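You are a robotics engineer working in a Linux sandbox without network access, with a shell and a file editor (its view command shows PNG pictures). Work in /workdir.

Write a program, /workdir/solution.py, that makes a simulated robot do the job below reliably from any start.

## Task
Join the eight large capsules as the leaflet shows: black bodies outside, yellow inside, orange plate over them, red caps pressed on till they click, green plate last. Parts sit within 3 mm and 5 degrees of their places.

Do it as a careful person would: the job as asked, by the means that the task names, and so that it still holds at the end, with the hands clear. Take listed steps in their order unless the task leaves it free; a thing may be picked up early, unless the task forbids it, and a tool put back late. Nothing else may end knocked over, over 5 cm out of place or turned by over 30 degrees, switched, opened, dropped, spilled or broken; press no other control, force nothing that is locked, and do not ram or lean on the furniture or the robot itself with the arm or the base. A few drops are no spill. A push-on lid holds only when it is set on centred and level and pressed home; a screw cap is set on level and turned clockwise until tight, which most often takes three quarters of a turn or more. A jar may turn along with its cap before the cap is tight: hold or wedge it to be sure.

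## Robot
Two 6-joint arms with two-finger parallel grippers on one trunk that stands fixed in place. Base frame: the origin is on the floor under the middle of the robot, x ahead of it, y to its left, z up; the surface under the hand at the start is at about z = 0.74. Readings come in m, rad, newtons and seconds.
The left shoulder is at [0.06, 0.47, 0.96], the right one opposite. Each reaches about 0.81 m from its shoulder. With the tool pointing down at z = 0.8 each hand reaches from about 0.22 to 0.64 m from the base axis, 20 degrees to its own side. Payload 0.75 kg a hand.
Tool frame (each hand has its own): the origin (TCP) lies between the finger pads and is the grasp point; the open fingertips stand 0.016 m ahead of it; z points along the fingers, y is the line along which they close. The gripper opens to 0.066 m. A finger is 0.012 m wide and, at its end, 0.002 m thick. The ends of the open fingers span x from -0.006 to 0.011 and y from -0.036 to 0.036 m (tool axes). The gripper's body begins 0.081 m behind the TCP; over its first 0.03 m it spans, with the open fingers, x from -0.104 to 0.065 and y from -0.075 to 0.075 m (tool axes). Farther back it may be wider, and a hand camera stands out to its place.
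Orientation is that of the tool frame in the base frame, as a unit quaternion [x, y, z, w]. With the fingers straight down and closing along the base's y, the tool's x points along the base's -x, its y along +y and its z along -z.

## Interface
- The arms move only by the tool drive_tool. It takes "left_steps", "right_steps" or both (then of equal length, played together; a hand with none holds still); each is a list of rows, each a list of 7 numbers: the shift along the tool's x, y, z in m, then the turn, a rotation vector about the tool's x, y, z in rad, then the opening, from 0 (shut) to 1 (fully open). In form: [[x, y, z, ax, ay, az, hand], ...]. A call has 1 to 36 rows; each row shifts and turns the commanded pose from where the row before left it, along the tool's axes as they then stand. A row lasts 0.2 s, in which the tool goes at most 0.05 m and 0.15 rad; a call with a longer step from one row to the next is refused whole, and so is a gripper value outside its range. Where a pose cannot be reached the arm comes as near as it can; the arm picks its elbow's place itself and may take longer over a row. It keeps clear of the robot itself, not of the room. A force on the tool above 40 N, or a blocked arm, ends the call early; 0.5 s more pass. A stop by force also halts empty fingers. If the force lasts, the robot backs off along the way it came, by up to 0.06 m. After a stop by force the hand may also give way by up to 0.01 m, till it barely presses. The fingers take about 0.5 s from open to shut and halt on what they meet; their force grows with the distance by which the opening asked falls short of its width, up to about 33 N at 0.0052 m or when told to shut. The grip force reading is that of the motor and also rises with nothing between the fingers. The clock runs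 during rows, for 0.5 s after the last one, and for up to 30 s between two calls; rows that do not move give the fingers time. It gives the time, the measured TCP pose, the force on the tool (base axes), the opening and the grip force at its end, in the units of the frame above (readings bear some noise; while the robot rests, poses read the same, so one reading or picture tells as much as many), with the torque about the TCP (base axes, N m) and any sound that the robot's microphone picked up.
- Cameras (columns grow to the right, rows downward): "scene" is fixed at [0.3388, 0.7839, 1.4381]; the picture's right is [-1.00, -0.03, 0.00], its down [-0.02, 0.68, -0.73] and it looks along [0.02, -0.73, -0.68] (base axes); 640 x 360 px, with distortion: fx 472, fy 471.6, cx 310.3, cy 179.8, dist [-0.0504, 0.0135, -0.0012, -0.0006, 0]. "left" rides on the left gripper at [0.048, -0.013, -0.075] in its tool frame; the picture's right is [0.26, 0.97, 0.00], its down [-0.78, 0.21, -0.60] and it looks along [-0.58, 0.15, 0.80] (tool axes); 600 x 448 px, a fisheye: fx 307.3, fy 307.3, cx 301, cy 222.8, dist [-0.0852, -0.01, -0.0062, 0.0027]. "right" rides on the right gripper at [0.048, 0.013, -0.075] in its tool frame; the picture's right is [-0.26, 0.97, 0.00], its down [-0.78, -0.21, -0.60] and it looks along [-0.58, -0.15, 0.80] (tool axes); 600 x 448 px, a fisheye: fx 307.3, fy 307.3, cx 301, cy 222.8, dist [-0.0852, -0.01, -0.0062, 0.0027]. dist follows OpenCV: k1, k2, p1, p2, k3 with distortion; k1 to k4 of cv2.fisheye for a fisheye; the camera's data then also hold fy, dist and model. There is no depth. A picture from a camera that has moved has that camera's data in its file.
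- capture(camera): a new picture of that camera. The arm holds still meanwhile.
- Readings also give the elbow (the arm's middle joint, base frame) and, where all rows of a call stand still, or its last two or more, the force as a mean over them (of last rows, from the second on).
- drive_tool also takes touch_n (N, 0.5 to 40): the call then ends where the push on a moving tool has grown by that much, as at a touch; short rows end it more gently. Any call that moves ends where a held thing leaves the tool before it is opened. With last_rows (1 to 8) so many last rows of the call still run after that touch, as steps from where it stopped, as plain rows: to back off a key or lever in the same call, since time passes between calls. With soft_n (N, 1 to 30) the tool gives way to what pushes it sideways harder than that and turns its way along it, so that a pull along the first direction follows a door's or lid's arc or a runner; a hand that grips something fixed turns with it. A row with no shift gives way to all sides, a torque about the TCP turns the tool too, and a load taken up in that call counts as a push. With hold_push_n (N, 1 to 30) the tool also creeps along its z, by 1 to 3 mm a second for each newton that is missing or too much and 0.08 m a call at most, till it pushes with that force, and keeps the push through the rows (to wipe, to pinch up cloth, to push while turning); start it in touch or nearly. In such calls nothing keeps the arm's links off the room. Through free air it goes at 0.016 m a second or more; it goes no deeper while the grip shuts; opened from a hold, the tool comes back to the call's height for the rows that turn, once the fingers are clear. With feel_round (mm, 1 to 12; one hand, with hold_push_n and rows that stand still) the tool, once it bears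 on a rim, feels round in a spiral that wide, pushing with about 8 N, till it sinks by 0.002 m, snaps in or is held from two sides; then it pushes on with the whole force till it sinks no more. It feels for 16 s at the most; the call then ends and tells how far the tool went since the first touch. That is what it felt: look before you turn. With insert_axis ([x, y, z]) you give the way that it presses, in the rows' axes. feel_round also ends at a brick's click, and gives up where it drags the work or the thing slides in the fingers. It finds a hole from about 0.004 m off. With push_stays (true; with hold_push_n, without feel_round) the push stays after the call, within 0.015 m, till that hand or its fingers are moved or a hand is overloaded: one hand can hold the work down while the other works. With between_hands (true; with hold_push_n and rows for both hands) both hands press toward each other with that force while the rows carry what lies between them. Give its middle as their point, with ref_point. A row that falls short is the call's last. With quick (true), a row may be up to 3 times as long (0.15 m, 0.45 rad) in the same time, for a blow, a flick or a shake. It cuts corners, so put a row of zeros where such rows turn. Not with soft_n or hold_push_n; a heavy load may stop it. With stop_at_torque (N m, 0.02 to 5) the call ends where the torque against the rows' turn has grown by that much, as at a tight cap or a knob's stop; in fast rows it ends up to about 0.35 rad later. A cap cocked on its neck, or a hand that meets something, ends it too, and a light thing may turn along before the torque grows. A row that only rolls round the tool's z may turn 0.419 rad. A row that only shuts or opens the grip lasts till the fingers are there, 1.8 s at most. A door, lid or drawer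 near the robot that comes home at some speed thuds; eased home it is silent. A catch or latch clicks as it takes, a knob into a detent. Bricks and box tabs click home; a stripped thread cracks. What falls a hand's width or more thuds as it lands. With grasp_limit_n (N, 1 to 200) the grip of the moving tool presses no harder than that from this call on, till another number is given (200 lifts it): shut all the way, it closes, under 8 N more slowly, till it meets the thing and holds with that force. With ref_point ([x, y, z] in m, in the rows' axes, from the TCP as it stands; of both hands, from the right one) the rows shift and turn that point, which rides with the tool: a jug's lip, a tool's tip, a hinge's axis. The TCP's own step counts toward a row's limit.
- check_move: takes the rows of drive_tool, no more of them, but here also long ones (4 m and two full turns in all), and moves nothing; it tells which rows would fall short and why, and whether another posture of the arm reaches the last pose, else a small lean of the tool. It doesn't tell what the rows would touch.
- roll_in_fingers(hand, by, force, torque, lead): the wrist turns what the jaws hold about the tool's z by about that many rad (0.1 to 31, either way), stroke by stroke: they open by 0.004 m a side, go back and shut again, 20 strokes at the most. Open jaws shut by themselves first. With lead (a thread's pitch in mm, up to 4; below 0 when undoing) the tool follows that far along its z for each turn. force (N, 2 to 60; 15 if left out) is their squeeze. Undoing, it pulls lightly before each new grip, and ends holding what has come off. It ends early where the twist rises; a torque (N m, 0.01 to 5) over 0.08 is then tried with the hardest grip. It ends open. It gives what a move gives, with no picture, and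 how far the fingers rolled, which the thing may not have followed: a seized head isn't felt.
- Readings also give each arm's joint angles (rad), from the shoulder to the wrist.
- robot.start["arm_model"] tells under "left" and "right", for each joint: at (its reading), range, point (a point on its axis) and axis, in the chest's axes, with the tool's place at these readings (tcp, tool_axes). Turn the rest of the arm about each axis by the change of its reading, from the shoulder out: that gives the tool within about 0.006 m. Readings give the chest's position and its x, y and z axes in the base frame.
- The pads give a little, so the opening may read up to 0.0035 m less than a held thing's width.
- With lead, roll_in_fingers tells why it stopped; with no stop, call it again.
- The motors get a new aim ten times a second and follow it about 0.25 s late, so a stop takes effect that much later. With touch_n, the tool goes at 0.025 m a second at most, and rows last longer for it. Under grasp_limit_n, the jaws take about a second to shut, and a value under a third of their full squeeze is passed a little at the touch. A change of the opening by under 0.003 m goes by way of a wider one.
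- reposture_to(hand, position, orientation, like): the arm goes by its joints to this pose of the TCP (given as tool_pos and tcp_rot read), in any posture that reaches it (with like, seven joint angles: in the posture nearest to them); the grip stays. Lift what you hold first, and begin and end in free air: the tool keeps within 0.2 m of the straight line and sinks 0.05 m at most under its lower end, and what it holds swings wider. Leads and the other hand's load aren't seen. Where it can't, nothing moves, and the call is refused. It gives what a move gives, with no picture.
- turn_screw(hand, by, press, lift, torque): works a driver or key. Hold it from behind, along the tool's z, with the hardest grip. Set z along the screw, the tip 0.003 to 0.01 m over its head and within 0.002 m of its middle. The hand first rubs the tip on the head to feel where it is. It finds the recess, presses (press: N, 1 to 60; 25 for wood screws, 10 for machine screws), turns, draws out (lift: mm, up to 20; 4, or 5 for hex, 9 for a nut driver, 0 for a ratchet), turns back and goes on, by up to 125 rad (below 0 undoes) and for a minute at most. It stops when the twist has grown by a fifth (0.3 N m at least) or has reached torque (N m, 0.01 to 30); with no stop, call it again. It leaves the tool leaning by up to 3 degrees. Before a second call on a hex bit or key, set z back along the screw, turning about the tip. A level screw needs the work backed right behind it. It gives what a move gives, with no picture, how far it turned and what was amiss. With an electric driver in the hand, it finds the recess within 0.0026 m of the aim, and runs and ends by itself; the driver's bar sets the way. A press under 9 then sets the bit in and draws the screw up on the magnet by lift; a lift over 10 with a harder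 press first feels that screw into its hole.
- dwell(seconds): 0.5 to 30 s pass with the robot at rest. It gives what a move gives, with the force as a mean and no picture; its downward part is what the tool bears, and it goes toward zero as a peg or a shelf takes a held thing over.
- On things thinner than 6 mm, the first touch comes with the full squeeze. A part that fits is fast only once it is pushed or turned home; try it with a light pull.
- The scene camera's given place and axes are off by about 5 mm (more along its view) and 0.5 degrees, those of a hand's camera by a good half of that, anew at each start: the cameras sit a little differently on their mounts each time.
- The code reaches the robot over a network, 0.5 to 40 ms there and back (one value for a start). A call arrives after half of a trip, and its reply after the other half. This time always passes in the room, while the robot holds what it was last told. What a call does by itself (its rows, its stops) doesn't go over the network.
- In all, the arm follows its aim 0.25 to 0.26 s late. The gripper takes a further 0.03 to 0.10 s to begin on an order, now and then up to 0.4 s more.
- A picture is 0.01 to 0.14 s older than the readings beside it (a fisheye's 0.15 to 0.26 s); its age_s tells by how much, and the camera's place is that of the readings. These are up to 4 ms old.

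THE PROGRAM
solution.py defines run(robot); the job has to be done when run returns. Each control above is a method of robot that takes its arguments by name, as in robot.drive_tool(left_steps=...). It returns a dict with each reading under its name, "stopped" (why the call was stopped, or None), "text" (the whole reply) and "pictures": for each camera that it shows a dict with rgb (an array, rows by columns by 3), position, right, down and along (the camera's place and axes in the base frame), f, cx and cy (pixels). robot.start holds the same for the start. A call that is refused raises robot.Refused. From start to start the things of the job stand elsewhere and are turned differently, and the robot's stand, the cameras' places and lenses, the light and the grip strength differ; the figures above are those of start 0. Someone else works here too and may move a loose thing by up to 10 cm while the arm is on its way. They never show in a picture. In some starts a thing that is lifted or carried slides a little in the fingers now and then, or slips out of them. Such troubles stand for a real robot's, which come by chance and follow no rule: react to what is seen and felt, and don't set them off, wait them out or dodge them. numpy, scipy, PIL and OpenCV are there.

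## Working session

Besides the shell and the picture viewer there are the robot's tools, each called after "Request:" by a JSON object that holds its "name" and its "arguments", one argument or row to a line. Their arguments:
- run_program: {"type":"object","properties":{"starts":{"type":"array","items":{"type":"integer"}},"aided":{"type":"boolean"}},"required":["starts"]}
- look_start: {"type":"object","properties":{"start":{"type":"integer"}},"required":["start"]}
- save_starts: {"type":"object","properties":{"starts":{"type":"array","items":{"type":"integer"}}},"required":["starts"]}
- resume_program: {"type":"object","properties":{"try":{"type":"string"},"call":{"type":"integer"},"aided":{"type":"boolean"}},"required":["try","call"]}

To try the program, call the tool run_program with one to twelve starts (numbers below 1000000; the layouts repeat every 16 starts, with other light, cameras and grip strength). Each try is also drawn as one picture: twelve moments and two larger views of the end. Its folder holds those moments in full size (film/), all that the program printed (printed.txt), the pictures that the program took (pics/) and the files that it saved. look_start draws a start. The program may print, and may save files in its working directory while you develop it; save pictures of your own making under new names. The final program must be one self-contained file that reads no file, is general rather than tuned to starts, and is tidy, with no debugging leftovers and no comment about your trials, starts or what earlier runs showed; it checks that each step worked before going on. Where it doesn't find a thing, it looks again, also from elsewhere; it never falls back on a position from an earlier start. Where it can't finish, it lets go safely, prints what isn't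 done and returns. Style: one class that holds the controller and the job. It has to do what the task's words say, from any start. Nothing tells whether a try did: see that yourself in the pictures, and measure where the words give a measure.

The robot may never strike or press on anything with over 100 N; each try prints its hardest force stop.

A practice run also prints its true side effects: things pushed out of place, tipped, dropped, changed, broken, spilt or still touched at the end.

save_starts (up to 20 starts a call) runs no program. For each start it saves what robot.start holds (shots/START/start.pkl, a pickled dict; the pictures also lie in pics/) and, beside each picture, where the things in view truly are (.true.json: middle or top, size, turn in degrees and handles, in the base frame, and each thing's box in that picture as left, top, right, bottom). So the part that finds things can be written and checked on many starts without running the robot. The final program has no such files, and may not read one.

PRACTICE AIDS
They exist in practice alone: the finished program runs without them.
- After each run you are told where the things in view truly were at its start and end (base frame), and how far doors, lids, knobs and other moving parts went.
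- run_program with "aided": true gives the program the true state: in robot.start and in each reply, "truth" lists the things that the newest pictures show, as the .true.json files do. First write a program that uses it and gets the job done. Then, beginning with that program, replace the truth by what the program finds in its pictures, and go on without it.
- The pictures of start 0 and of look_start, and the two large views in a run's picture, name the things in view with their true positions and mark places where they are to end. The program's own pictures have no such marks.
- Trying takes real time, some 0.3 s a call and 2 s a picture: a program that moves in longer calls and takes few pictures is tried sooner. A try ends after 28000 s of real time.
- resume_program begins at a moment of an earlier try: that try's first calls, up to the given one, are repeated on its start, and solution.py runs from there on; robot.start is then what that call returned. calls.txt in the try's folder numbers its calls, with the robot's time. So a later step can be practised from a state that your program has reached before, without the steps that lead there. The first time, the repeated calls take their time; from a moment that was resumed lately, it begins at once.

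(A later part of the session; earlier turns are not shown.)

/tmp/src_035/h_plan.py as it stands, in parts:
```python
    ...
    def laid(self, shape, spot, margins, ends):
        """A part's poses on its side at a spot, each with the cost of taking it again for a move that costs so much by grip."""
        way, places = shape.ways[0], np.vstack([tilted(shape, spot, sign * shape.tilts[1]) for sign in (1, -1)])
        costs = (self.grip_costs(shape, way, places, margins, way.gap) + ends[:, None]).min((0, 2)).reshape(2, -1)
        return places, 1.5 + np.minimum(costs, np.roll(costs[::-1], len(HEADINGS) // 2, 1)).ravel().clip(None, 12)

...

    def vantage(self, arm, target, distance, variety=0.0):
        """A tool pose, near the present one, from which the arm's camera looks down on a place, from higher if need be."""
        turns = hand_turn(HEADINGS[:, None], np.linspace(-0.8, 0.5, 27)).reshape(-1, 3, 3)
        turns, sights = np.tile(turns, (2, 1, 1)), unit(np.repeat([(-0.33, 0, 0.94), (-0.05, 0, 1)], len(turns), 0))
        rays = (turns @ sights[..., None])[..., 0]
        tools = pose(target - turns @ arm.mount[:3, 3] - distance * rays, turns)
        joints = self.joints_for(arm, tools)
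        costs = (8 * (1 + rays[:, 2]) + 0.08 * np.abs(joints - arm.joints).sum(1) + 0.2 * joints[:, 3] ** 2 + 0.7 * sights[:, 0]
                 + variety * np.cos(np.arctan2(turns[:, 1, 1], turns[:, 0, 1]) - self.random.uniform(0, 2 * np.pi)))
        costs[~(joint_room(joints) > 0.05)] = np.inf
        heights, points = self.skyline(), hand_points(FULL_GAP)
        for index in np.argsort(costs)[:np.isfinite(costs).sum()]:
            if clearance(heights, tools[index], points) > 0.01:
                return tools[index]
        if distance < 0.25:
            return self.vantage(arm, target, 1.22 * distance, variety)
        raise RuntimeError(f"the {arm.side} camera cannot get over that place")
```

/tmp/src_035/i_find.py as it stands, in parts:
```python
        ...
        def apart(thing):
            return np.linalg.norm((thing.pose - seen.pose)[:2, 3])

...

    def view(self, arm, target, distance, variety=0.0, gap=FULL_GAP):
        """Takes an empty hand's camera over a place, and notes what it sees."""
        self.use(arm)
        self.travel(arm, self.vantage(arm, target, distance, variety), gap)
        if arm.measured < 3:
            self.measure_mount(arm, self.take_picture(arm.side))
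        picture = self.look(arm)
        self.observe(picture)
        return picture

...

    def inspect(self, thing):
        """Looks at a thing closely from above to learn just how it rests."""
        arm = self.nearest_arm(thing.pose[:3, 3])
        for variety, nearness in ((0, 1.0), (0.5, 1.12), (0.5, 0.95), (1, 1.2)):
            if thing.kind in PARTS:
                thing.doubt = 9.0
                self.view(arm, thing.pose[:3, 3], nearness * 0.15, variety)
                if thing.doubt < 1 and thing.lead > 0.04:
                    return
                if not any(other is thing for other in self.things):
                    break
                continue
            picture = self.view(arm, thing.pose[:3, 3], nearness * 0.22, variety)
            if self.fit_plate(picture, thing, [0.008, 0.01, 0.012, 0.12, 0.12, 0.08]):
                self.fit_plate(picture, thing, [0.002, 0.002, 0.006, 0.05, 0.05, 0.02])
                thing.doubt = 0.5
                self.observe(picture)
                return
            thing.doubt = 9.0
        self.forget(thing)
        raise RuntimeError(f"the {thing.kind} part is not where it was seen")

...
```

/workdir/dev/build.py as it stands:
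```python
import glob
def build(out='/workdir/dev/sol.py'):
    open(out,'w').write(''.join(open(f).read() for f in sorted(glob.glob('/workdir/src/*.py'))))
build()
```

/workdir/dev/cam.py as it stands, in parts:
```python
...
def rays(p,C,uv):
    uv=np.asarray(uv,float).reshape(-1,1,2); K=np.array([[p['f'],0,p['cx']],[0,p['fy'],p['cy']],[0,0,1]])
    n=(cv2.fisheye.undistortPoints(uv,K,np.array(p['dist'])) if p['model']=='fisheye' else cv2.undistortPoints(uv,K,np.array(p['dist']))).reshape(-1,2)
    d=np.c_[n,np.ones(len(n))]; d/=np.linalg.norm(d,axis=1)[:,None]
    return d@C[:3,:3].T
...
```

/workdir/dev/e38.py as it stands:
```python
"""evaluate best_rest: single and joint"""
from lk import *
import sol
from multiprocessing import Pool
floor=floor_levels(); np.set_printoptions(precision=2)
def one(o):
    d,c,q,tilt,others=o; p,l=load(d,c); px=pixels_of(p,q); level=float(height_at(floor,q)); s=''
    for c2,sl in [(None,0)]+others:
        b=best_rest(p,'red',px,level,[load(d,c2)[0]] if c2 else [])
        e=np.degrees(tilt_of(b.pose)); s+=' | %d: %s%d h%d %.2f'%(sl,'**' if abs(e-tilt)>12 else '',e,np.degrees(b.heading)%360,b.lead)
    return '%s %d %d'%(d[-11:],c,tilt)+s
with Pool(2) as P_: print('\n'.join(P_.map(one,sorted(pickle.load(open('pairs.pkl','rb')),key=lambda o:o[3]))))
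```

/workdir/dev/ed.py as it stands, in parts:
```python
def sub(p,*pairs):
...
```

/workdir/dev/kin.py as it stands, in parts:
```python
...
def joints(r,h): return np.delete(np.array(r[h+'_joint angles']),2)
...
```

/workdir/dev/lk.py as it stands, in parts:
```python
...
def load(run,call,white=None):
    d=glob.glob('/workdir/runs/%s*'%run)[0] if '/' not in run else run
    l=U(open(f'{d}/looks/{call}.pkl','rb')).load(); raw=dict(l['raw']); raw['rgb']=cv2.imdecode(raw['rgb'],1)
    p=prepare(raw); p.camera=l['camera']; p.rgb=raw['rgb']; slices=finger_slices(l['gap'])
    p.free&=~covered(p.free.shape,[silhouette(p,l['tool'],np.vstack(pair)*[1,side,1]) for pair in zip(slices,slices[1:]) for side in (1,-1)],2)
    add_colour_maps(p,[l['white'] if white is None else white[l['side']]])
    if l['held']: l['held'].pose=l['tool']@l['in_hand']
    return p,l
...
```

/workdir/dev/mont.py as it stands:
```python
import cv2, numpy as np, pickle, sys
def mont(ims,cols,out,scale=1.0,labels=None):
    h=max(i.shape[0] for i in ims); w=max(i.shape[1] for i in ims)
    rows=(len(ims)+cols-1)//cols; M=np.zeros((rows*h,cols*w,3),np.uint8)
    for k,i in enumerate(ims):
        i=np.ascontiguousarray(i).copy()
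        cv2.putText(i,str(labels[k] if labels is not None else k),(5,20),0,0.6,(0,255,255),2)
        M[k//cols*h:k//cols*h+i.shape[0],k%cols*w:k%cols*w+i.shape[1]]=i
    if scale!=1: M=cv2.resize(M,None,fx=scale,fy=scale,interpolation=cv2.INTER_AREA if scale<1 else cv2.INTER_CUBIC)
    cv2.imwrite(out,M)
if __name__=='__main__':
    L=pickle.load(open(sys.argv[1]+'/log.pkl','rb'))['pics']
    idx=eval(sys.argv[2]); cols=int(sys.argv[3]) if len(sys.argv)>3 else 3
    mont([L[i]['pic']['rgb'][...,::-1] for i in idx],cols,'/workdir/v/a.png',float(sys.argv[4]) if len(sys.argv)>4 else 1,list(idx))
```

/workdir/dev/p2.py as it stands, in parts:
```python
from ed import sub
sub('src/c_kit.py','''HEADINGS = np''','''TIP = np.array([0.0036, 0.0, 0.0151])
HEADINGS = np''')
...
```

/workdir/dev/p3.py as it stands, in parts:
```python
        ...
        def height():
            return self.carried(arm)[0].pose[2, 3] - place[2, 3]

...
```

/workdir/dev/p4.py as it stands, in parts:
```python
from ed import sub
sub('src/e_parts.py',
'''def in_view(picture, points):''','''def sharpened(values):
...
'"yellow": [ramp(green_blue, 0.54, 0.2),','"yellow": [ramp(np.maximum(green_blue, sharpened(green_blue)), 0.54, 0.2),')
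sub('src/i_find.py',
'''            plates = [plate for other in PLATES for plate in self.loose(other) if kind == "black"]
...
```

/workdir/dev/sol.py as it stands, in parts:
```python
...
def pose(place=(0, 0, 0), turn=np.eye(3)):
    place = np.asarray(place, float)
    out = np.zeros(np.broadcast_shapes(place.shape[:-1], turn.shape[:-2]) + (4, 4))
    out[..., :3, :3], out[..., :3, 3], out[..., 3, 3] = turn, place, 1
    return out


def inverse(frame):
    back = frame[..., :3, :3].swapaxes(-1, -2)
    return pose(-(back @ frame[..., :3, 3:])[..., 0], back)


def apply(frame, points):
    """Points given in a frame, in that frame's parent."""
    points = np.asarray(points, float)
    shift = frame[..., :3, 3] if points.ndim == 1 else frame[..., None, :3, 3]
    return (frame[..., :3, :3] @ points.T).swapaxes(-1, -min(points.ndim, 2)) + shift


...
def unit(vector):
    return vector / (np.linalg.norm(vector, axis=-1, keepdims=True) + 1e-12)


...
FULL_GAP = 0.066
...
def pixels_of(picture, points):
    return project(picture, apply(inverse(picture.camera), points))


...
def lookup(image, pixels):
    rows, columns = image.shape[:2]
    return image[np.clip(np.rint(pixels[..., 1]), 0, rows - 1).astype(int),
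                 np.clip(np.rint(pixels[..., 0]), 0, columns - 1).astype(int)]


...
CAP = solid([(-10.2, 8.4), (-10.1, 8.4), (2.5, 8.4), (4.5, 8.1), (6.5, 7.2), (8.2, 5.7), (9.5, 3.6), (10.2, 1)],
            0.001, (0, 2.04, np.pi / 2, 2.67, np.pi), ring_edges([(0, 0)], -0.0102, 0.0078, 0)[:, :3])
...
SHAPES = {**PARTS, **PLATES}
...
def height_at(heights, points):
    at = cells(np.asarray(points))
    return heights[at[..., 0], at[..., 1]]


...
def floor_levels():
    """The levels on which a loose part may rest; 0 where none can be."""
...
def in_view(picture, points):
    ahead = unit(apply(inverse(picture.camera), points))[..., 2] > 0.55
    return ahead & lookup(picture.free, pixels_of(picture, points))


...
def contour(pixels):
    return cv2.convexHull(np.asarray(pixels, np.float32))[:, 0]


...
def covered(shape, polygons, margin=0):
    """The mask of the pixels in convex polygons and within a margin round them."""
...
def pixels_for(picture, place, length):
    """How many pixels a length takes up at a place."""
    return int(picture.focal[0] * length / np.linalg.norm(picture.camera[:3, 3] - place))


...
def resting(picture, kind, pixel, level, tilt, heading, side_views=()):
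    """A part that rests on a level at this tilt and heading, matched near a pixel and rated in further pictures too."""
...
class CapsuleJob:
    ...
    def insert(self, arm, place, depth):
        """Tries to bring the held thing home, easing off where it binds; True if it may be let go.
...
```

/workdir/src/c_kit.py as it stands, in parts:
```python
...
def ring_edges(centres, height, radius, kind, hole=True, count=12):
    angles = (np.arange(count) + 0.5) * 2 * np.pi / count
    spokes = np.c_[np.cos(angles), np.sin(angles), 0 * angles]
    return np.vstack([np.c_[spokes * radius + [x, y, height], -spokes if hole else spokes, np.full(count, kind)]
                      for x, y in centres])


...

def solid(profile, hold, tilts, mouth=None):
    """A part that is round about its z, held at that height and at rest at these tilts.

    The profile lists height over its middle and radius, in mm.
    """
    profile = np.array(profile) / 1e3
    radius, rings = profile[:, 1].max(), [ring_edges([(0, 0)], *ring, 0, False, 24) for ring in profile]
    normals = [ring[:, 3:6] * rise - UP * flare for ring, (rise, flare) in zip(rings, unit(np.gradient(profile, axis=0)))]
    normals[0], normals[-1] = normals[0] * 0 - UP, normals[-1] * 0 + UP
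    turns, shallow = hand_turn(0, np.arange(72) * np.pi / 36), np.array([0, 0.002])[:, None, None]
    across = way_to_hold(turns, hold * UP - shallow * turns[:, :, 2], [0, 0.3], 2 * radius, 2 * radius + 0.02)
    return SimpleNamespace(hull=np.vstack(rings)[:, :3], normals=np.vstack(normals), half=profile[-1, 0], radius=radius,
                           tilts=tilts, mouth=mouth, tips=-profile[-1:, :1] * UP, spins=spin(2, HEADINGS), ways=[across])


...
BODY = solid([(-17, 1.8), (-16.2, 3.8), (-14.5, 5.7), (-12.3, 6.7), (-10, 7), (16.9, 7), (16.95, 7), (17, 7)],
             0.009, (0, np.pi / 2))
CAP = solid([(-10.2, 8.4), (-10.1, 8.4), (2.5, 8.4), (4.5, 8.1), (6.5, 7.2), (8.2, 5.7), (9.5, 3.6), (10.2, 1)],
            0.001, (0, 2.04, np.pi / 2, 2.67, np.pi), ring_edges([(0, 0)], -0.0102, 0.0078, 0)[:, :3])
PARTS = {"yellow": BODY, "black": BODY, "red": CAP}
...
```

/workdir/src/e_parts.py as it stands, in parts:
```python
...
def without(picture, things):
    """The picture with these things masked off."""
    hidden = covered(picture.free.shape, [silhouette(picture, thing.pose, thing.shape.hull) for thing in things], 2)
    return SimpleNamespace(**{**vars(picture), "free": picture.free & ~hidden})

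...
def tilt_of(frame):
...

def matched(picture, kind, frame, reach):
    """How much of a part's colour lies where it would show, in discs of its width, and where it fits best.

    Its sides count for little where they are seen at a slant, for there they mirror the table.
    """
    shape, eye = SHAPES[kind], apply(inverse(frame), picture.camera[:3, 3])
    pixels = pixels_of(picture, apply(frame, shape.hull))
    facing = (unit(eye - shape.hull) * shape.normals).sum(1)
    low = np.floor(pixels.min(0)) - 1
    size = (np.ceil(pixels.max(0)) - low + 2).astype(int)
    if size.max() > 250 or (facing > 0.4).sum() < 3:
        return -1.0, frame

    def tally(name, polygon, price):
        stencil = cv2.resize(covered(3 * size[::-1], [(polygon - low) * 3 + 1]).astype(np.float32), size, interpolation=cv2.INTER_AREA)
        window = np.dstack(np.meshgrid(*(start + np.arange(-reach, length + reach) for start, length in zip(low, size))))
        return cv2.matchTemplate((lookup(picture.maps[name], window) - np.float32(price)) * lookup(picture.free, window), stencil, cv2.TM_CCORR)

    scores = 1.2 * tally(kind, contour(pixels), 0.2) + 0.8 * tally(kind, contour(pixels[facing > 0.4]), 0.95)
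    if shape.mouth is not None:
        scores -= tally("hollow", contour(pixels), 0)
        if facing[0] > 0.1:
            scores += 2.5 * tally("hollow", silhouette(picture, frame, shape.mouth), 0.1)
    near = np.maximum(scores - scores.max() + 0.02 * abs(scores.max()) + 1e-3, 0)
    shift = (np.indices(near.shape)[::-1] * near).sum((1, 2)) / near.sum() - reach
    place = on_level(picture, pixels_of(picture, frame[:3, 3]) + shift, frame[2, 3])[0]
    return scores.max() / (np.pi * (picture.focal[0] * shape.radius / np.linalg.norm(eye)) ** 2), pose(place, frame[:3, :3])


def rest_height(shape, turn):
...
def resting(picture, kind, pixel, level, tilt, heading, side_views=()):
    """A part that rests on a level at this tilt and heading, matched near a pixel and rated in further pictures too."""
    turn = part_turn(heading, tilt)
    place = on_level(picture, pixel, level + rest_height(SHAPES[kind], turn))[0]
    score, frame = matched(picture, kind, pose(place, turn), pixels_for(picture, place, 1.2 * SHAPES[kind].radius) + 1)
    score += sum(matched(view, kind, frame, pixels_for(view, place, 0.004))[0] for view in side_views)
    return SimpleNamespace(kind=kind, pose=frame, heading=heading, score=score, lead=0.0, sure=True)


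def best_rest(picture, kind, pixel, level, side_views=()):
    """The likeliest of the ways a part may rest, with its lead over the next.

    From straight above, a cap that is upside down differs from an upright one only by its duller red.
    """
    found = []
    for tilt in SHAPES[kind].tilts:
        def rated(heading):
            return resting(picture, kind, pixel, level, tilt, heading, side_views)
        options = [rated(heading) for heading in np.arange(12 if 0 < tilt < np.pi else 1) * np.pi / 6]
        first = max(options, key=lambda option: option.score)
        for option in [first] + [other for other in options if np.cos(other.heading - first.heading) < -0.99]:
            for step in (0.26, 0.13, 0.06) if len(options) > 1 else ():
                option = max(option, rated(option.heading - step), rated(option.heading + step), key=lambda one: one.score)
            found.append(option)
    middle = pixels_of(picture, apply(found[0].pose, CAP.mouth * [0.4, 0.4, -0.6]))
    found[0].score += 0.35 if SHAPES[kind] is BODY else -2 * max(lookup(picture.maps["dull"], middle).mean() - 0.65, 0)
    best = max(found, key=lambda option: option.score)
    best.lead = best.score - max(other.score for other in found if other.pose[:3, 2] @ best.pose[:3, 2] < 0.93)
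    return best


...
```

```bash
cd /workdir/dev; cat > /tmp/e40.py <<'E'
"""side view scoring variants"""
from lk import *
import sol
from multiprocessing import Pool
floor=floor_levels(); np.set_printoptions(precision=2)
def terms(picture, kind, frame, reach):
    shape, eye = SHAPES[kind], apply(inverse(frame), picture.camera[:3, 3])
    pixels = pixels_of(picture, apply(frame, shape.hull))
    facing = (unit(eye - shape.hull) * shape.normals).sum(1)
    low = np.floor(pixels.min(0)) - 1
    size = (np.ceil(pixels.max(0)) - low + 2).astype(int)
    def tally(name, polygon, price):
        stencil = cv2.resize(covered(3 * size[::-1], [(polygon - low) * 3 + 1]).astype(np.float32), size, interpolation=cv2.INTER_AREA)
        window = np.dstack(np.meshgrid(*(start + np.arange(-reach, length + reach) for start, length in zip(low, size))))
        return cv2.matchTemplate((lookup(picture.maps[name], window) - np.float32(price)) * lookup(picture.free, window), stencil, cv2.TM_CCORR)
    n=(np.pi * (picture.focal[0] * shape.radius / np.linalg.norm(eye)) ** 2)
    a=1.2*tally(kind,contour(pixels),.2)+.8*tally(kind,contour(pixels[facing>.4]),.95)
    b=2*tally(kind,contour(pixels),.5); c=2*tally(kind,contour(pixels),.35)
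    return [x.max()/n for x in (a,b,c)]
def one(o):
    d,c,q,tilt,others=o; p,l=load(d,c); px=pixels_of(p,q); level=float(height_at(floor,q)); sides=[load(d,c2)[0] for c2,_ in others]; rows=[]
    for t in CAP.tilts:
        for h in (np.arange(48)*np.pi/24 if 0<t<np.pi else [0]):
            r=resting(p,'red',px,level,t,h)
            if t==0:
                middle = pixels_of(p, apply(r.pose, CAP.mouth * [0.4, 0.4, -0.6])); r.score-=2*max(lookup(p.maps["dull"], middle).mean() - 0.65, 0)
            rows.append((t,h,r.score,r.pose[:3,2],[terms(s,'red',r.pose,pixels_for(s,q,.003)) for s in sides]))
    return o,rows
with Pool(2) as P_: pickle.dump(P_.map(one,sorted(pickle.load(open('pairs.pkl','rb')),key=lambda o:o[3])),open('/tmp/e40.pkl','wb'))
E
time PYTHONPATH=. python /tmp/e40.py
cat > /tmp/e41.py <<'E'
import pickle,numpy as np
R=pickle.load(open('/tmp/e40.pkl','rb'))
def judge(rows,s):
    k=np.argmax(s); ax=np.array([r[3] for r in rows]); lead=s[k]-s[ax@ax[k]<.93].max(); return np.degrees(rows[k][0]),np.degrees(rows[k][1]),lead
for o,rows in R:
    d,c,q,tilt,others=o; top=np.array([r[2]+.05*(r[0]>3) for r in rows]); t,h,l=judge(rows,top)
    s='%s %d %d | %s%d h%d %.2f'%(d[-11:],c,tilt,'**'*int(abs(t-tilt)>12),t,h,l)
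    for j,(c2,sl) in enumerate(others[:2]):
        s+=' || %d:'%sl
        for v in range(3):
            t,h,l=judge(rows,top+np.array([r[4][j][v] for r in rows])); s+=' %s%d h%d %.2f;'%('**'*int(abs(t-tilt)>12),t,h,l)
    print(s)
E
python /tmp/e41.py
```

```text
Traceback (most recent call last):
  File "/tmp/e40.py", line 2, in <module>
    from lk import *
  File "/workdir/dev/lk.py", line 3, in <module>
    from wrap import *
  File "/workdir/dev/wrap.py", line 3, in <module>
    from sol import *
  File "/workdir/dev/sol.py", line 10, in <module>
    import cv2
ModuleNotFoundError: No module named 'cv2'

real	0m0.075s
user	0m0.055s
sys	0m0.016s
Traceback (most recent call last):
  File "/tmp/e41.py", line 2, in <module>
    R=pickle.load(open('/tmp/e40.pkl','rb'))
                  ~~~~^^^^^^^^^^^^^^^^^^^^^
FileNotFoundError: [Errno 2] No such file or directory: '/tmp/e40.pkl'
```

```bash
cd /workdir/dev; echo "[$PYTHONPATH]"; which python; cp /tmp/e40.py /tmp/e41.py .; time python e40.py; python e41.py
```

```text
/bin/python
024_start10 320 0 | 0 h0 0.17 || 34: 0 h0 0.25; 0 h0 0.25; 0 h0 0.25; || 31: 0 h0 0.22; 0 h0 0.21; 0 h0 0.21;
024_start10 372 0 | 0 h0 0.19 || 32: 0 h0 0.23; 0 h0 0.16; 0 h0 0.21; || 25: 0 h0 0.30; 0 h0 0.14; 0 h0 0.20;
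/024_start3 729 0 | 0 h0 0.11 || 44: 0 h0 0.20; 0 h0 0.19; 0 h0 0.18;
/024_start5 1525 0 | 0 h0 0.17 || 27: 0 h0 0.25; 0 h0 0.28; 0 h0 0.26;
027_start18 254 0 | 0 h0 0.12 || 31: 0 h0 0.21; 0 h0 0.22; 0 h0 0.19; || 25: 0 h0 0.23; 0 h0 0.21; 0 h0 0.19;
027_start25 70 0 | 0 h0 0.19 || 27: 0 h0 0.27; 0 h0 0.28; 0 h0 0.28;
030_start26 619 0 | 0 h0 0.27 || 43: 0 h0 0.31; 0 h0 0.29; 0 h0 0.27;
030_start31 513 0 | 0 h0 0.07 || 30: 0 h0 0.14; 0 h0 0.18; 0 h0 0.15;
033_start34 256 0 | 0 h0 0.14 || 31: 0 h0 0.24; 0 h0 0.24; 0 h0 0.21; || 25: 0 h0 0.22; 0 h0 0.24; 0 h0 0.21;
033_start35 413 0 | 0 h0 0.20 || 29: 0 h0 0.24; 0 h0 0.31; 0 h0 0.27;
033_start41 398 0 | 0 h0 0.27 || 40: 0 h0 0.30; 0 h0 0.32; 0 h0 0.29;
033_start41 651 0 | 0 h0 0.16 || 33: 0 h0 0.28; 0 h0 0.25; 0 h0 0.23; || 45: 0 h0 0.10; 0 h0 0.09; 0 h0 0.12;
033_start45 236 0 | 0 h0 0.19 || 32: 0 h0 0.24; 0 h0 0.28; 0 h0 0.26;
034_start58 218 0 | 0 h0 0.12 || 33: 0 h0 0.17; 0 h0 0.17; 0 h0 0.18; || 41: 0 h0 0.15; 0 h0 0.19; 0 h0 0.16;
035_start69 403 0 | 0 h0 0.25 || 41: 0 h0 0.29; 0 h0 0.29; 0 h0 0.27; || 43: 0 h0 0.31; 0 h0 0.28; 0 h0 0.27;
035_start78 695 0 | 0 h0 0.05 || 29: 0 h0 0.11; 0 h0 0.14; 0 h0 0.11; || 37: 0 h0 0.09; 0 h0 0.13; 0 h0 0.11;
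033_start45 725 90 | 90 h67 0.06 || 40: 90 h67 0.06; 90 h67 0.04; 90 h67 0.03;
035_start67 633 90 | 90 h67 0.06 || 59: 90 h67 0.13; 90 h67 0.10; 90 h67 0.07;
035_start67 636 90 | 90 h67 0.06 || 59: 90 h67 0.13; 90 h67 0.10; 90 h67 0.07;
035_start78 557 90 | 90 h142 0.05 || 57: 90 h142 0.01; 90 h142 0.02; 90 h142 0.05;
035_start78 559 90 | 90 h142 0.06 || 57: 90 h142 0.02; 90 h142 0.03; 90 h142 0.06;
035_start78 561 90 | 90 h142 0.06 || 57: 90 h142 0.02; 90 h142 0.03; 90 h142 0.06;
035_start78 563 90 | 90 h142 0.05 || 57: 90 h142 0.02; 90 h142 0.03; 90 h142 0.05;
/024_start3 708 117 | 116 h172 0.24 || 44: 116 h172 0.26; 116 h172 0.30; 116 h172 0.31; || 67: 116 h172 0.29; 116 h172 0.29; 116 h172 0.28;
/024_start3 729 117 | 116 h187 0.24 || 38: 116 h195 0.32; 116 h195 0.33; 116 h195 0.31;
027_start19 462 117 | 116 h172 0.22 || 45: 116 h172 0.28; 116 h172 0.29; 116 h172 0.30;
027_start19 701 117 | 116 h187 0.24 || 39: 116 h187 0.28; 116 h187 0.32; 116 h187 0.30;
027_start21 655 117 | 116 h187 0.22 || 60: 116 h187 0.21; 116 h187 0.20; 116 h187 0.23;
027_start27 667 117 | 116 h142 0.21 || 58: 116 h142 0.23; 116 h142 0.20; 116 h142 0.24;
027_start29 823 117 | 116 h135 0.23 || 61: 116 h135 0.25; 116 h135 0.23; 116 h135 0.25;
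030_start19 453 117 | 116 h172 0.23 || 46: 116 h172 0.29; 116 h172 0.30; 116 h172 0.31;
030_start19 678 117 | 116 h97 0.16 || 63: 116 h97 0.17; 116 h97 0.08; 116 h97 0.13;
033_start35 493 117 | 116 h172 0.23 || 47: 116 h172 0.29; 116 h172 0.28; 116 h172 0.31;
033_start37 561 117 | 116 h82 0.30 || 40: 116 h82 0.47; 116 h82 0.46; 116 h82 0.44;
033_start44 478 117 | 116 h217 0.19 || 59: 116 h217 0.20; 116 h217 0.15; 116 h217 0.20;
033_start45 703 117 | 116 h292 0.20 || 61: 116 h285 0.21; 116 h285 0.20; 116 h285 0.22;
035_start67 490 117 | 116 h172 0.22 || 47: 116 h172 0.27; 116 h172 0.29; 116 h172 0.30;
035_start67 513 117 | 116 h292 0.18 || 60: 116 h285 0.17; 116 h292 0.17; 116 h292 0.19;
035_start77 684 117 | 116 h285 0.21 || 59: 116 h285 0.23; 116 h285 0.20; 116 h285 0.22;
027_start27 641 153 | 152 h142 0.17 || 34: 152 h142 0.15; 152 h142 0.10; 152 h142 0.12; || 53: 152 h142 0.20; 152 h142 0.13; 152 h142 0.10;
027_start28 434 153 | 152 h247 0.05 || 26: 152 h262 0.04; **180 h0 0.02; 152 h247 0.01; || 43: 152 h247 0.08; **180 h0 0.01; **180 h0 0.01;
033_start43 721 153 | 152 h142 0.07 || 23: 152 h142 0.12; 152 h142 0.06; 152 h142 0.09;
035_start75 763 153 | 152 h142 0.07 || 23: 152 h135 0.17; 152 h135 0.11; 152 h135 0.15;
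035_start77 658 153 | 152 h90 0.22 || 23: 152 h90 0.33; 152 h90 0.30; 152 h90 0.34;
035_start78 535 153 | 152 h322 0.06 || 39: 152 h322 0.12; 152 h322 0.02; 152 h322 0.03; || 58: 152 h322 0.07; 152 h322 0.01; 152 h322 0.00;
035_start78 586 153 | 152 h0 0.05 || 45: 152 h344 0.09; 152 h22 0.02; 152 h22 0.05; || 61: 152 h22 0.06; 152 h22 0.02; 152 h22 0.02;
033_start46 360 155 | 152 h22 0.04 || 28: **180 h0 0.01; **180 h0 0.08; **180 h0 0.04;
/024_start3 325 180 | 180 h0 0.12 || 31: 180 h0 0.22; 180 h0 0.15; 180 h0 0.22; || 23: 180 h0 0.17; 180 h0 0.09; 180 h0 0.15;
/024_start3 734 180 | 180 h0 0.11 || 30: 180 h0 0.27; 180 h0 0.28; 180 h0 0.26; || 41: 180 h0 0.22; 180 h0 0.21; 180 h0 0.22;
027_start19 698 180 | 180 h0 0.04 || 35: 180 h0 0.10; 180 h0 0.08; 180 h0 0.11;
030_start19 653 180 | 180 h0 0.06 || 37: 180 h0 0.16; 180 h0 0.07; 180 h0 0.14;
035_start67 589 180 | 180 h0 0.04 || 36: 180 h0 0.22; 180 h0 0.25; 180 h0 0.21; || 56: 180 h0 0.16; 180 h0 0.17; 180 h0 0.18;
real	0m26.641s
user	0m48.353s
sys	0m0.468s
```

```bash
cd /workdir/dev; cat > e42.py <<'E'
from lk import *
from multiprocessing import Pool
floor=floor_levels()
def one(o):
    d,c,q,tilt,yaw=o; p,l=load(d,c); px=pixels_of(p,q); level=float(height_at(floor,q)); rows=[]
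    if not in_view(p,q[None]+[[0,0,0],[.011,0,0],[-.011,0,0],[0,.011,0],[0,-.011,0]]).all(): return None
    for t in CAP.tilts:
        for h in (np.arange(24)*np.pi/12 if 0<t<np.pi else [0]):
            r=resting(p,'red',px,level,t,h)
            if t==0:
                middle = pixels_of(p, apply(r.pose, CAP.mouth * [0.4, 0.4, -0.6])); dull=lookup(p.maps["dull"], middle).mean()
            rows.append((t,h,r.score,*r.pose[:3,2]))
    s=p.camera[:3,3]-q
    return o,np.array(rows),dull,np.degrees(np.arccos(unit(s)[2])),np.linalg.norm(s)
with Pool(2) as P_: pickle.dump([r for r in P_.map(one,pickle.load(open('caps.pkl','rb'))) if r],open('e42.pkl','wb'))
E
time python e42.py
cat > e43.py <<'E'
import pickle,numpy as np,collections
R=pickle.load(open('e42.pkl','rb'))
def ev(up,zero,flat,show=False):
    st=collections.defaultdict(list)
    for o,r,dull,sl,dist in R:
        s=r[:,2]+up*(r[:,0]>3)+(r[:,0]==0)*(zero-2*max(dull-.65,0))+flat*(abs(r[:,0]-1.57)<.01); k=s.argmax(); lead=s[k]-s[r[:,3:]@r[k,3:]<.93].max(); t=np.degrees(r[k,0])
        ok=abs(t-o[3])<12; st[int(round(o[3]/9)*9)].append((ok,lead))
        if show and (not ok or (lead<.04 and o[3]>20)): print(o[0][-11:],o[1],o[3],'->',int(t),'lead %.2f dull %.2f slant %d dist %.2f'%(lead,dull,sl,dist))
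    print(up,zero,flat,{k:'%d: bad %d/%d unsure %d'%(len(v),sum(not o and l>.04 for o,l in v),sum(not o for o,l in v),sum(l<=.04 for o,l in v)) for k,v in sorted(st.items())})
for up in (0,.03,.05):
    for zero in (0,.04): ev(up,zero,0)
ev(.04,.03,0,True)
E
python e43.py
```

```text
0 0 0 {0: '526: bad 0/1 unsure 4', 90: '28: bad 1/2 unsure 3', 117: '38: bad 0/0 unsure 0', 153: '15: bad 0/0 unsure 1', 180: '19: bad 0/12 unsure 16'}
0 0.04 0 {0: '526: bad 0/0 unsure 1', 90: '28: bad 1/2 unsure 3', 117: '38: bad 0/0 unsure 0', 153: '15: bad 0/0 unsure 1', 180: '19: bad 0/12 unsure 16'}
0.03 0 0 {0: '526: bad 0/1 unsure 4', 90: '28: bad 1/2 unsure 3', 117: '38: bad 0/0 unsure 0', 153: '15: bad 0/0 unsure 1', 180: '19: bad 0/6 unsure 16'}
0.03 0.04 0 {0: '526: bad 0/0 unsure 1', 90: '28: bad 1/2 unsure 3', 117: '38: bad 0/0 unsure 0', 153: '15: bad 0/0 unsure 1', 180: '19: bad 0/6 unsure 16'}
0.05 0 0 {0: '526: bad 0/1 unsure 4', 90: '28: bad 1/2 unsure 3', 117: '38: bad 0/0 unsure 0', 153: '15: bad 0/0 unsure 2', 180: '19: bad 0/6 unsure 10'}
0.05 0.04 0 {0: '526: bad 0/0 unsure 1', 90: '28: bad 1/2 unsure 3', 117: '38: bad 0/0 unsure 0', 153: '15: bad 0/0 unsure 2', 180: '19: bad 0/6 unsure 10'}
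027_start19 698 180 -> 180 lead 0.03 dull 1.00 slant 2 dist 0.15
027_start26 1338 90 -> 152 lead 0.00 dull 0.00 slant 0 dist 0.15
027_start26 1817 90 -> 90 lead 0.03 dull 0.04 slant 5 dist 0.18
027_start26 1960 90 -> 0 lead 0.11 dull 0.00 slant 20 dist 0.16
033_start35 666 180 -> 180 lead 0.03 dull 0.91 slant 3 dist 0.15
033_start35 727 180 -> 180 lead 0.03 dull 1.00 slant 3 dist 0.15
033_start35 743 180 -> 180 lead 0.02 dull 0.99 slant 0 dist 0.15
033_start35 797 180 -> 180 lead 0.01 dull 1.00 slant 1 dist 0.17
033_start35 977 180 -> 90 lead 0.00 dull 0.98 slant 0 dist 0.15
033_start35 1103 180 -> 90 lead 0.00 dull 1.00 slant 0 dist 0.15
033_start35 1108 180 -> 90 lead 0.00 dull 1.00 slant 0 dist 0.15
033_start35 1113 180 -> 90 lead 0.00 dull 1.00 slant 0 dist 0.15
033_start35 1118 180 -> 90 lead 0.00 dull 1.00 slant 0 dist 0.15
033_start35 1123 180 -> 116 lead 0.00 dull 1.00 slant 0 dist 0.15
033_start45 778 90 -> 90 lead 0.04 dull 0.08 slant 3 dist 0.15
035_start67 589 180 -> 180 lead 0.03 dull 1.00 slant 6 dist 0.15
035_start76 430 153 -> 152 lead 0.03 dull 1.00 slant 3 dist 0.15
0.04 0.03 0 {0: '526: bad 0/0 unsure 1', 90: '28: bad 1/2 unsure 3', 117: '38: bad 0/0 unsure 0', 153: '15: bad 0/0 unsure 1', 180: '19: bad 0/6 unsure 12'}
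real	1m18.833s
user	2m24.310s
sys	0m8.818s
```

```bash
cd /workdir/dev; python - <<'E'
import pickle,numpy as np,collections
R=pickle.load(open('e42.pkl','rb'))
st=collections.defaultdict(list)
for o,r,dull,sl,dist in R: st[int(round(o[3]/9)*9)].append(dull)
for k,v in sorted(st.items()): print(k,np.round(sorted(v)[-20:],2))
for o,r,dull,sl,dist in R:
    if o[3]>170: print(o[0][-11:],o[1],' '.join('%d:%.2f'%(np.degrees(t),r[r[:,0]==t,2].max()) for t in np.unique(r[:,0])))
E
```

```text
0 [0.03 0.03 0.03 0.03 0.04 0.04 0.04 0.04 0.05 0.05 0.06 0.06 0.07 0.07
 0.08 0.09 0.16 0.17 0.26 0.46]
90 [0.   0.   0.   0.   0.   0.   0.01 0.02 0.03 0.04 0.08 0.08 0.08 0.08
 0.09 0.1  0.11 0.12 0.14 0.14]
117 [0.   0.   0.   0.   0.   0.   0.   0.   0.   0.   0.   0.   0.   0.
 0.   0.   0.   0.05 0.06 0.12]
153 [0.31 0.44 0.48 0.51 0.55 0.7  0.73 0.79 0.84 0.88 0.9  0.99 1.   1.
 1.  ]
180 [0.91 0.98 0.99 1.   1.   1.   1.   1.   1.   1.   1.   1.   1.   1.
 1.   1.   1.   1.   1.  ]
/024_start3 325 0:0.31 90:0.77 116:1.44 152:1.55 180:1.62
/024_start3 734 0:0.43 90:0.25 116:0.63 152:1.33 180:1.39
/024_start5 1643 0:0.64 90:0.45 116:0.65 152:0.77 180:0.77
027_start19 698 0:0.73 90:0.55 116:0.73 152:0.81 180:0.81
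030_start19 554 0:0.43 90:0.25 116:0.69 152:1.40 180:1.40
030_start19 653 0:0.32 90:0.10 116:0.55 152:1.56 180:1.56
033_start35 378 0:0.33 90:0.66 116:1.46 152:1.71 180:1.78
033_start35 666 0:0.19 90:-0.03 116:0.46 152:1.71 180:1.70
033_start35 727 0:0.60 90:0.38 116:0.63 152:1.09 180:1.08
033_start35 743 0:0.19 90:-0.03 116:0.46 152:1.70 180:1.69
033_start35 795 0:0.83 90:0.69 116:0.76 152:0.84 180:0.85
033_start35 797 0:0.90 90:0.73 116:0.72 152:0.73 180:0.71
033_start35 977 0:0.93 90:0.76 116:0.75 152:0.68 180:0.66
033_start35 1103 0:0.72 90:0.54 116:0.53 152:0.43 180:0.40
033_start35 1108 0:0.68 90:0.51 116:0.50 152:0.40 180:0.38
033_start35 1113 0:0.72 90:0.53 116:0.52 152:0.42 180:0.40
033_start35 1118 0:0.66 90:0.47 116:0.47 152:0.37 180:0.34
033_start35 1123 0:0.70 90:0.50 116:0.50 152:0.40 180:0.38
035_start67 589 0:0.23 90:0.04 116:0.65 152:1.71 180:1.70
```

```bash
cd /workdir; cat dev/ed.py; python - <<'E'
import sys; sys.path.insert(0,'dev')
from ed import sub
sub('src/c_kit.py','''def solid(profile, hold, tilts, mouth=None):
    """A part that is round about its z, held at that height and at rest at these tilts.

    The profile lists height over its middle and radius, in mm.
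    """''','''def solid(profile, hold, rests, mouth=None):
    """A part that is round about its z and held at that height.

    The profile lists height over its middle and radius, in mm. The rests list the tilts at which it stays put, first
    upright and then on its side, each with the head start that it gets when they are told apart.
    """''','tilts=tilts, mouth=mouth','rests=rests, mouth=mouth',
'0.009, (0, np.pi / 2))','0.009, [(0, 0.35), (np.pi / 2, 0)])',
'''0.001, (0, 2.04, np.pi / 2, 2.67, np.pi), ring_edges([(0, 0)], -0.0102, 0.0078, 0)[:, :3])''',
'''0.001, [(0, 0.03), (2.04, 0), (np.pi / 2, 0), (2.67, 0), (np.pi, 0.04)],
            ring_edges([(0, 0)], -0.0102, 0.0078, 0)[:, :3])''')
sub('src/h_plan.py','sign * shape.tilts[1]','sign * shape.rests[1][0]',
'''    def vantage(self, arm, target, distance, variety=0.0):
        """A tool pose, near the present one, from which the arm's camera looks down on a place, from higher if need be."""''',
'''    def vantage(self, arm, target, distance, variety=0.0, slant=0.0):
        """A tool pose, near the present one, from which the arm's camera looks down on a place, from farther if need be."""''',
'costs = (8 * (1 + rays[:, 2]) + 0.08','costs = (4 * (np.arccos(-rays[:, 2].clip(-1, 1)) - slant) ** 2 + 0.08',
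'''+ 0.2 * joints[:, 3] ** 2 + 0.7 * sights[:, 0]
                 + variety''','''+ 0.2 * joints[:, 3] ** 2
                 + 0.7 * sights[:, 0] + variety''',
'1.22 * distance, variety)','1.22 * distance, variety, slant)')
sub('src/e_parts.py','''    Its sides count for little where they are seen at a slant, for there they mirror the table.
''','''    Its sides count for little where they are seen at a slant, for there they mirror the table. The dark inside of
    a cap counts only from above; from the side its shaded flank looks the same.
''','    if shape.mouth is not None:\n','    if shape.mouth is not None and unit(picture.camera[:3, 3] - frame[:3, 3])[2] > 0.87:\n',
'''    From straight above, a cap that is upside down differs from an upright one only by its duller red.
    """
    found = []
    for tilt in SHAPES[kind].tilts:
''','''    A cap that shows its inside has a duller red in its middle.
    """
    upright, found = resting(picture, kind, pixel, level, 0, 0), []
    middle = pixels_of(picture, apply(upright.pose, CAP.mouth * [0.4, 0.4, -0.6]))
    dullness = 2 * max(lookup(picture.maps["dull"], middle).mean() - 0.65, 0)
    for tilt, head_start in SHAPES[kind].rests:
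''','''            found.append(option)
    middle = pixels_of(picture, apply(found[0].pose, CAP.mouth * [0.4, 0.4, -0.6]))
    found[0].score += 0.35 if SHAPES[kind] is BODY else -2 * max(lookup(picture.maps["dull"], middle).mean() - 0.65, 0)
''','''            option.score += head_start + dullness * (tilt > 2.3)
            found.append(option)
''')
sub('src/i_find.py','''    def view(self, arm, target, distance, variety=0.0, gap=FULL_GAP):''','''    def view(self, arm, target, distance, variety=0.0, slant=0.0, gap=FULL_GAP):''',
'self.vantage(arm, target, distance, variety), gap)','self.vantage(arm, target, distance, variety, slant), gap)',
'''                self.view(arm, thing.pose[:3, 3], nearness * 0.15, variety)
                if thing.doubt < 1 and thing.lead > 0.04:
                    return
''','''                picture = self.view(arm, thing.pose[:3, 3], nearness * 0.15, variety)
                if thing.doubt < 1:
                    return self.tell_rest(arm, thing, picture)
''','''    def inspect(self, thing):''','''    def tell_rest(self, arm, part, picture):
        """Looks at a part from the side, too, while its picture from above leaves in doubt how it rests."""
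        place, side_views = part.pose[:3, 3], []
        level, others = place[2] - rest_height(part.shape, part.pose[:3, :3]), [thing for thing in self.things if thing is not part]
        while part.lead < 0.075 and len(side_views) < 2:
            side_views.append(without(self.view(arm, place, 0.15, 1.0, 0.7), others))
            seen = best_rest(without(picture, others), part.kind, pixels_of(picture, place), level, side_views)
            part.pose, part.lead = seen.pose, seen.lead

    def inspect(self, thing):''')
E
cd dev; python build.py; python e38.py | awk '$3>20'
```

```text
def sub(p,*pairs):
    s=open('/workdir/'+p).read()
    for a,b in zip(pairs[::2],pairs[1::2]):
        if isinstance(a,tuple):
            i=s.index(a[0]); j=s.index(a[1],i) if a[1] else len(s); s=s[:i]+b+s[j:]
        else:
            assert s.count(a)==1,(p,a,s.count(a)); s=s.replace(a,b)
    open('/workdir/'+p,'w').write(s)
033_start45 725 90 | 0: 90 h70 0.06 | 40: 90 h70 0.06
035_start67 633 90 | 0: 90 h67 0.06 | 59: 90 h67 0.13
035_start67 636 90 | 0: 90 h67 0.06 | 59: 90 h67 0.13
035_start78 557 90 | 0: 90 h142 0.05 | 57: 90 h142 0.01
035_start78 559 90 | 0: 90 h142 0.06 | 57: 90 h142 0.02
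035_start78 561 90 | 0: 90 h142 0.06 | 57: 90 h142 0.02
035_start78 563 90 | 0: 90 h142 0.05 | 57: 90 h142 0.02
/024_start3 708 117 | 0: 116 h172 0.24 | 44: 116 h172 0.27 | 67: 116 h175 0.30
/024_start3 729 117 | 0: 116 h190 0.25 | 38: 116 h191 0.32
027_start19 462 117 | 0: 116 h172 0.22 | 45: 116 h172 0.28
027_start19 701 117 | 0: 116 h187 0.24 | 39: 116 h187 0.28
027_start21 655 117 | 0: 116 h187 0.22 | 60: 116 h187 0.21
027_start27 667 117 | 0: 116 h142 0.21 | 58: 116 h142 0.22
027_start29 823 117 | 0: 116 h131 0.23 | 61: 116 h134 0.25
030_start19 453 117 | 0: 116 h172 0.23 | 46: 116 h172 0.28
030_start19 678 117 | 0: 116 h100 0.16 | 63: 116 h97 0.17
033_start35 493 117 | 0: 116 h172 0.23 | 47: 116 h172 0.29
033_start37 561 117 | 0: 116 h79 0.30 | 40: 116 h79 0.47
033_start44 478 117 | 0: 116 h217 0.19 | 59: 116 h217 0.20
033_start45 703 117 | 0: 116 h289 0.20 | 61: 116 h288 0.22
035_start67 490 117 | 0: 116 h172 0.22 | 47: 116 h172 0.26
035_start67 513 117 | 0: 116 h292 0.19 | 60: 116 h288 0.17
035_start77 684 117 | 0: 116 h281 0.21 | 59: 116 h281 0.23
027_start27 641 153 | 0: 152 h142 0.18 | 34: 152 h142 0.16 | 53: 152 h142 0.21
027_start28 434 153 | 0: 152 h270 0.08 | 26: 152 h262 0.12 | 43: 152 h247 0.08
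033_start43 721 153 | 0: 152 h139 0.08 | 23: **180 h0 0.15
035_start75 763 153 | 0: 152 h139 0.09 | 23: **180 h0 0.16
035_start77 658 153 | 0: 152 h93 0.23 | 23: 152 h93 0.09
035_start78 535 153 | 0: 152 h322 0.07 | 39: 152 h319 0.13 | 58: 152 h319 0.08
035_start78 586 153 | 0: 152 h3 0.07 | 45: 152 h341 0.20 | 61: 152 h4 0.11
033_start46 360 155 | 0: 152 h22 0.05 | 28: **180 h0 0.07
/024_start3 325 180 | 0: 180 h0 0.11 | 31: 180 h0 0.21 | 23: 180 h0 0.16
/024_start3 734 180 | 0: 180 h0 0.10 | 30: **152 h270 0.04 | 41: 180 h0 0.17
027_start19 698 180 | 0: 180 h0 0.03 | 35: 180 h0 0.13
030_start19 653 180 | 0: 180 h0 0.05 | 37: 180 h0 0.15
035_start67 589 180 | 0: 180 h0 0.03 | 36: 180 h0 0.14 | 56: 180 h0 0.12
```

```bash
cd /workdir; python - <<'E'
import sys; sys.path.insert(0,'dev')
from ed import sub
sub('src/e_parts.py','def matched(picture, kind, frame, reach):','def matched(picture, kind, frame, reach, from_side=False):',
'''    Its sides count for little where they are seen at a slant, for there they mirror the table. The dark inside of
    a cap counts only from above; from the side its shaded flank looks the same.
''','''    Its sides count for little where they are seen at a slant, for there they mirror the table. The dark inside of
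    a cap does not count from the side, where its shaded flank looks the same.
''','if shape.mouth is not None and unit(picture.camera[:3, 3] - frame[:3, 3])[2] > 0.87:','if shape.mouth is not None and not from_side:',
'pixels_for(view, place, 0.004))[0] for view','pixels_for(view, place, 0.003), True)[0] for view')
E
cd dev; python build.py; python e38.py | awk '$3>140'
cat > e44.py <<'E'
from lk import *
from multiprocessing import Pool
import collections
floor=floor_levels()
def one(o):
    d,c,q,tilt,yaw=o; p,l=load(d,c); px=pixels_of(p,q); level=float(height_at(floor,q))
    if not in_view(p,q[None]+[[0,0,0],[.011,0,0],[-.011,0,0],[0,.011,0],[0,-.011,0]]).all(): return None
    b=best_rest(p,'red',px,level); return o,np.degrees(tilt_of(b.pose)),b.lead,b.score
with Pool(2) as P_: R=[r for r in P_.map(one,pickle.load(open('caps.pkl','rb'))) if r]
st=collections.defaultdict(list)
for o,t,l,s in R:
    ok=abs(t-o[3])<12; st[int(round(o[3]/9)*9)].append((ok,l))
    if not ok: print(o[0][-11:],o[1],o[3],'->',int(t),'lead %.2f sc %.2f'%(l,s))
print({k:'%d: bad %d/%d unsure %d'%(len(v),sum(not o and l>.075 for o,l in v),sum(not o for o,l in v),sum(l<=.075 for o,l in v)) for k,v in sorted(st.items())})
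E
python e44.py
```

```text
027_start27 641 153 | 0: 152 h142 0.18 | 34: 152 h142 0.16 | 53: 152 h142 0.21
027_start28 434 153 | 0: 152 h270 0.08 | 26: 152 h262 0.05 | 43: 152 h247 0.09
033_start43 721 153 | 0: 152 h139 0.08 | 23: 152 h139 0.14
035_start75 763 153 | 0: 152 h139 0.09 | 23: 152 h138 0.19
035_start77 658 153 | 0: 152 h93 0.23 | 23: 152 h90 0.34
035_start78 535 153 | 0: 152 h322 0.07 | 39: 152 h319 0.13 | 58: 152 h319 0.08
035_start78 586 153 | 0: 152 h3 0.07 | 45: 152 h341 0.20 | 61: 152 h4 0.11
033_start46 360 155 | 0: 152 h22 0.05 | 28: 152 h26 0.00
/024_start3 325 180 | 0: 180 h0 0.11 | 31: 180 h0 0.21 | 23: 180 h0 0.15
/024_start3 734 180 | 0: 180 h0 0.10 | 30: 180 h0 0.29 | 41: 180 h0 0.21
027_start19 698 180 | 0: 180 h0 0.03 | 35: 180 h0 0.08
030_start19 653 180 | 0: 180 h0 0.05 | 37: 180 h0 0.15
035_start67 589 180 | 0: 180 h0 0.03 | 36: 180 h0 0.21 | 56: 180 h0 0.15
027_start26 1338 90 -> 152 lead 0.00 sc 1.03
027_start26 1960 90 -> 0 lead 0.10 sc 0.97
{0: '526: bad 0/0 unsure 4', 90: '28: bad 1/2 unsure 23', 117: '38: bad 0/0 unsure 0', 153: '15: bad 0/0 unsure 5', 180: '19: bad 0/0 unsure 16'}
```

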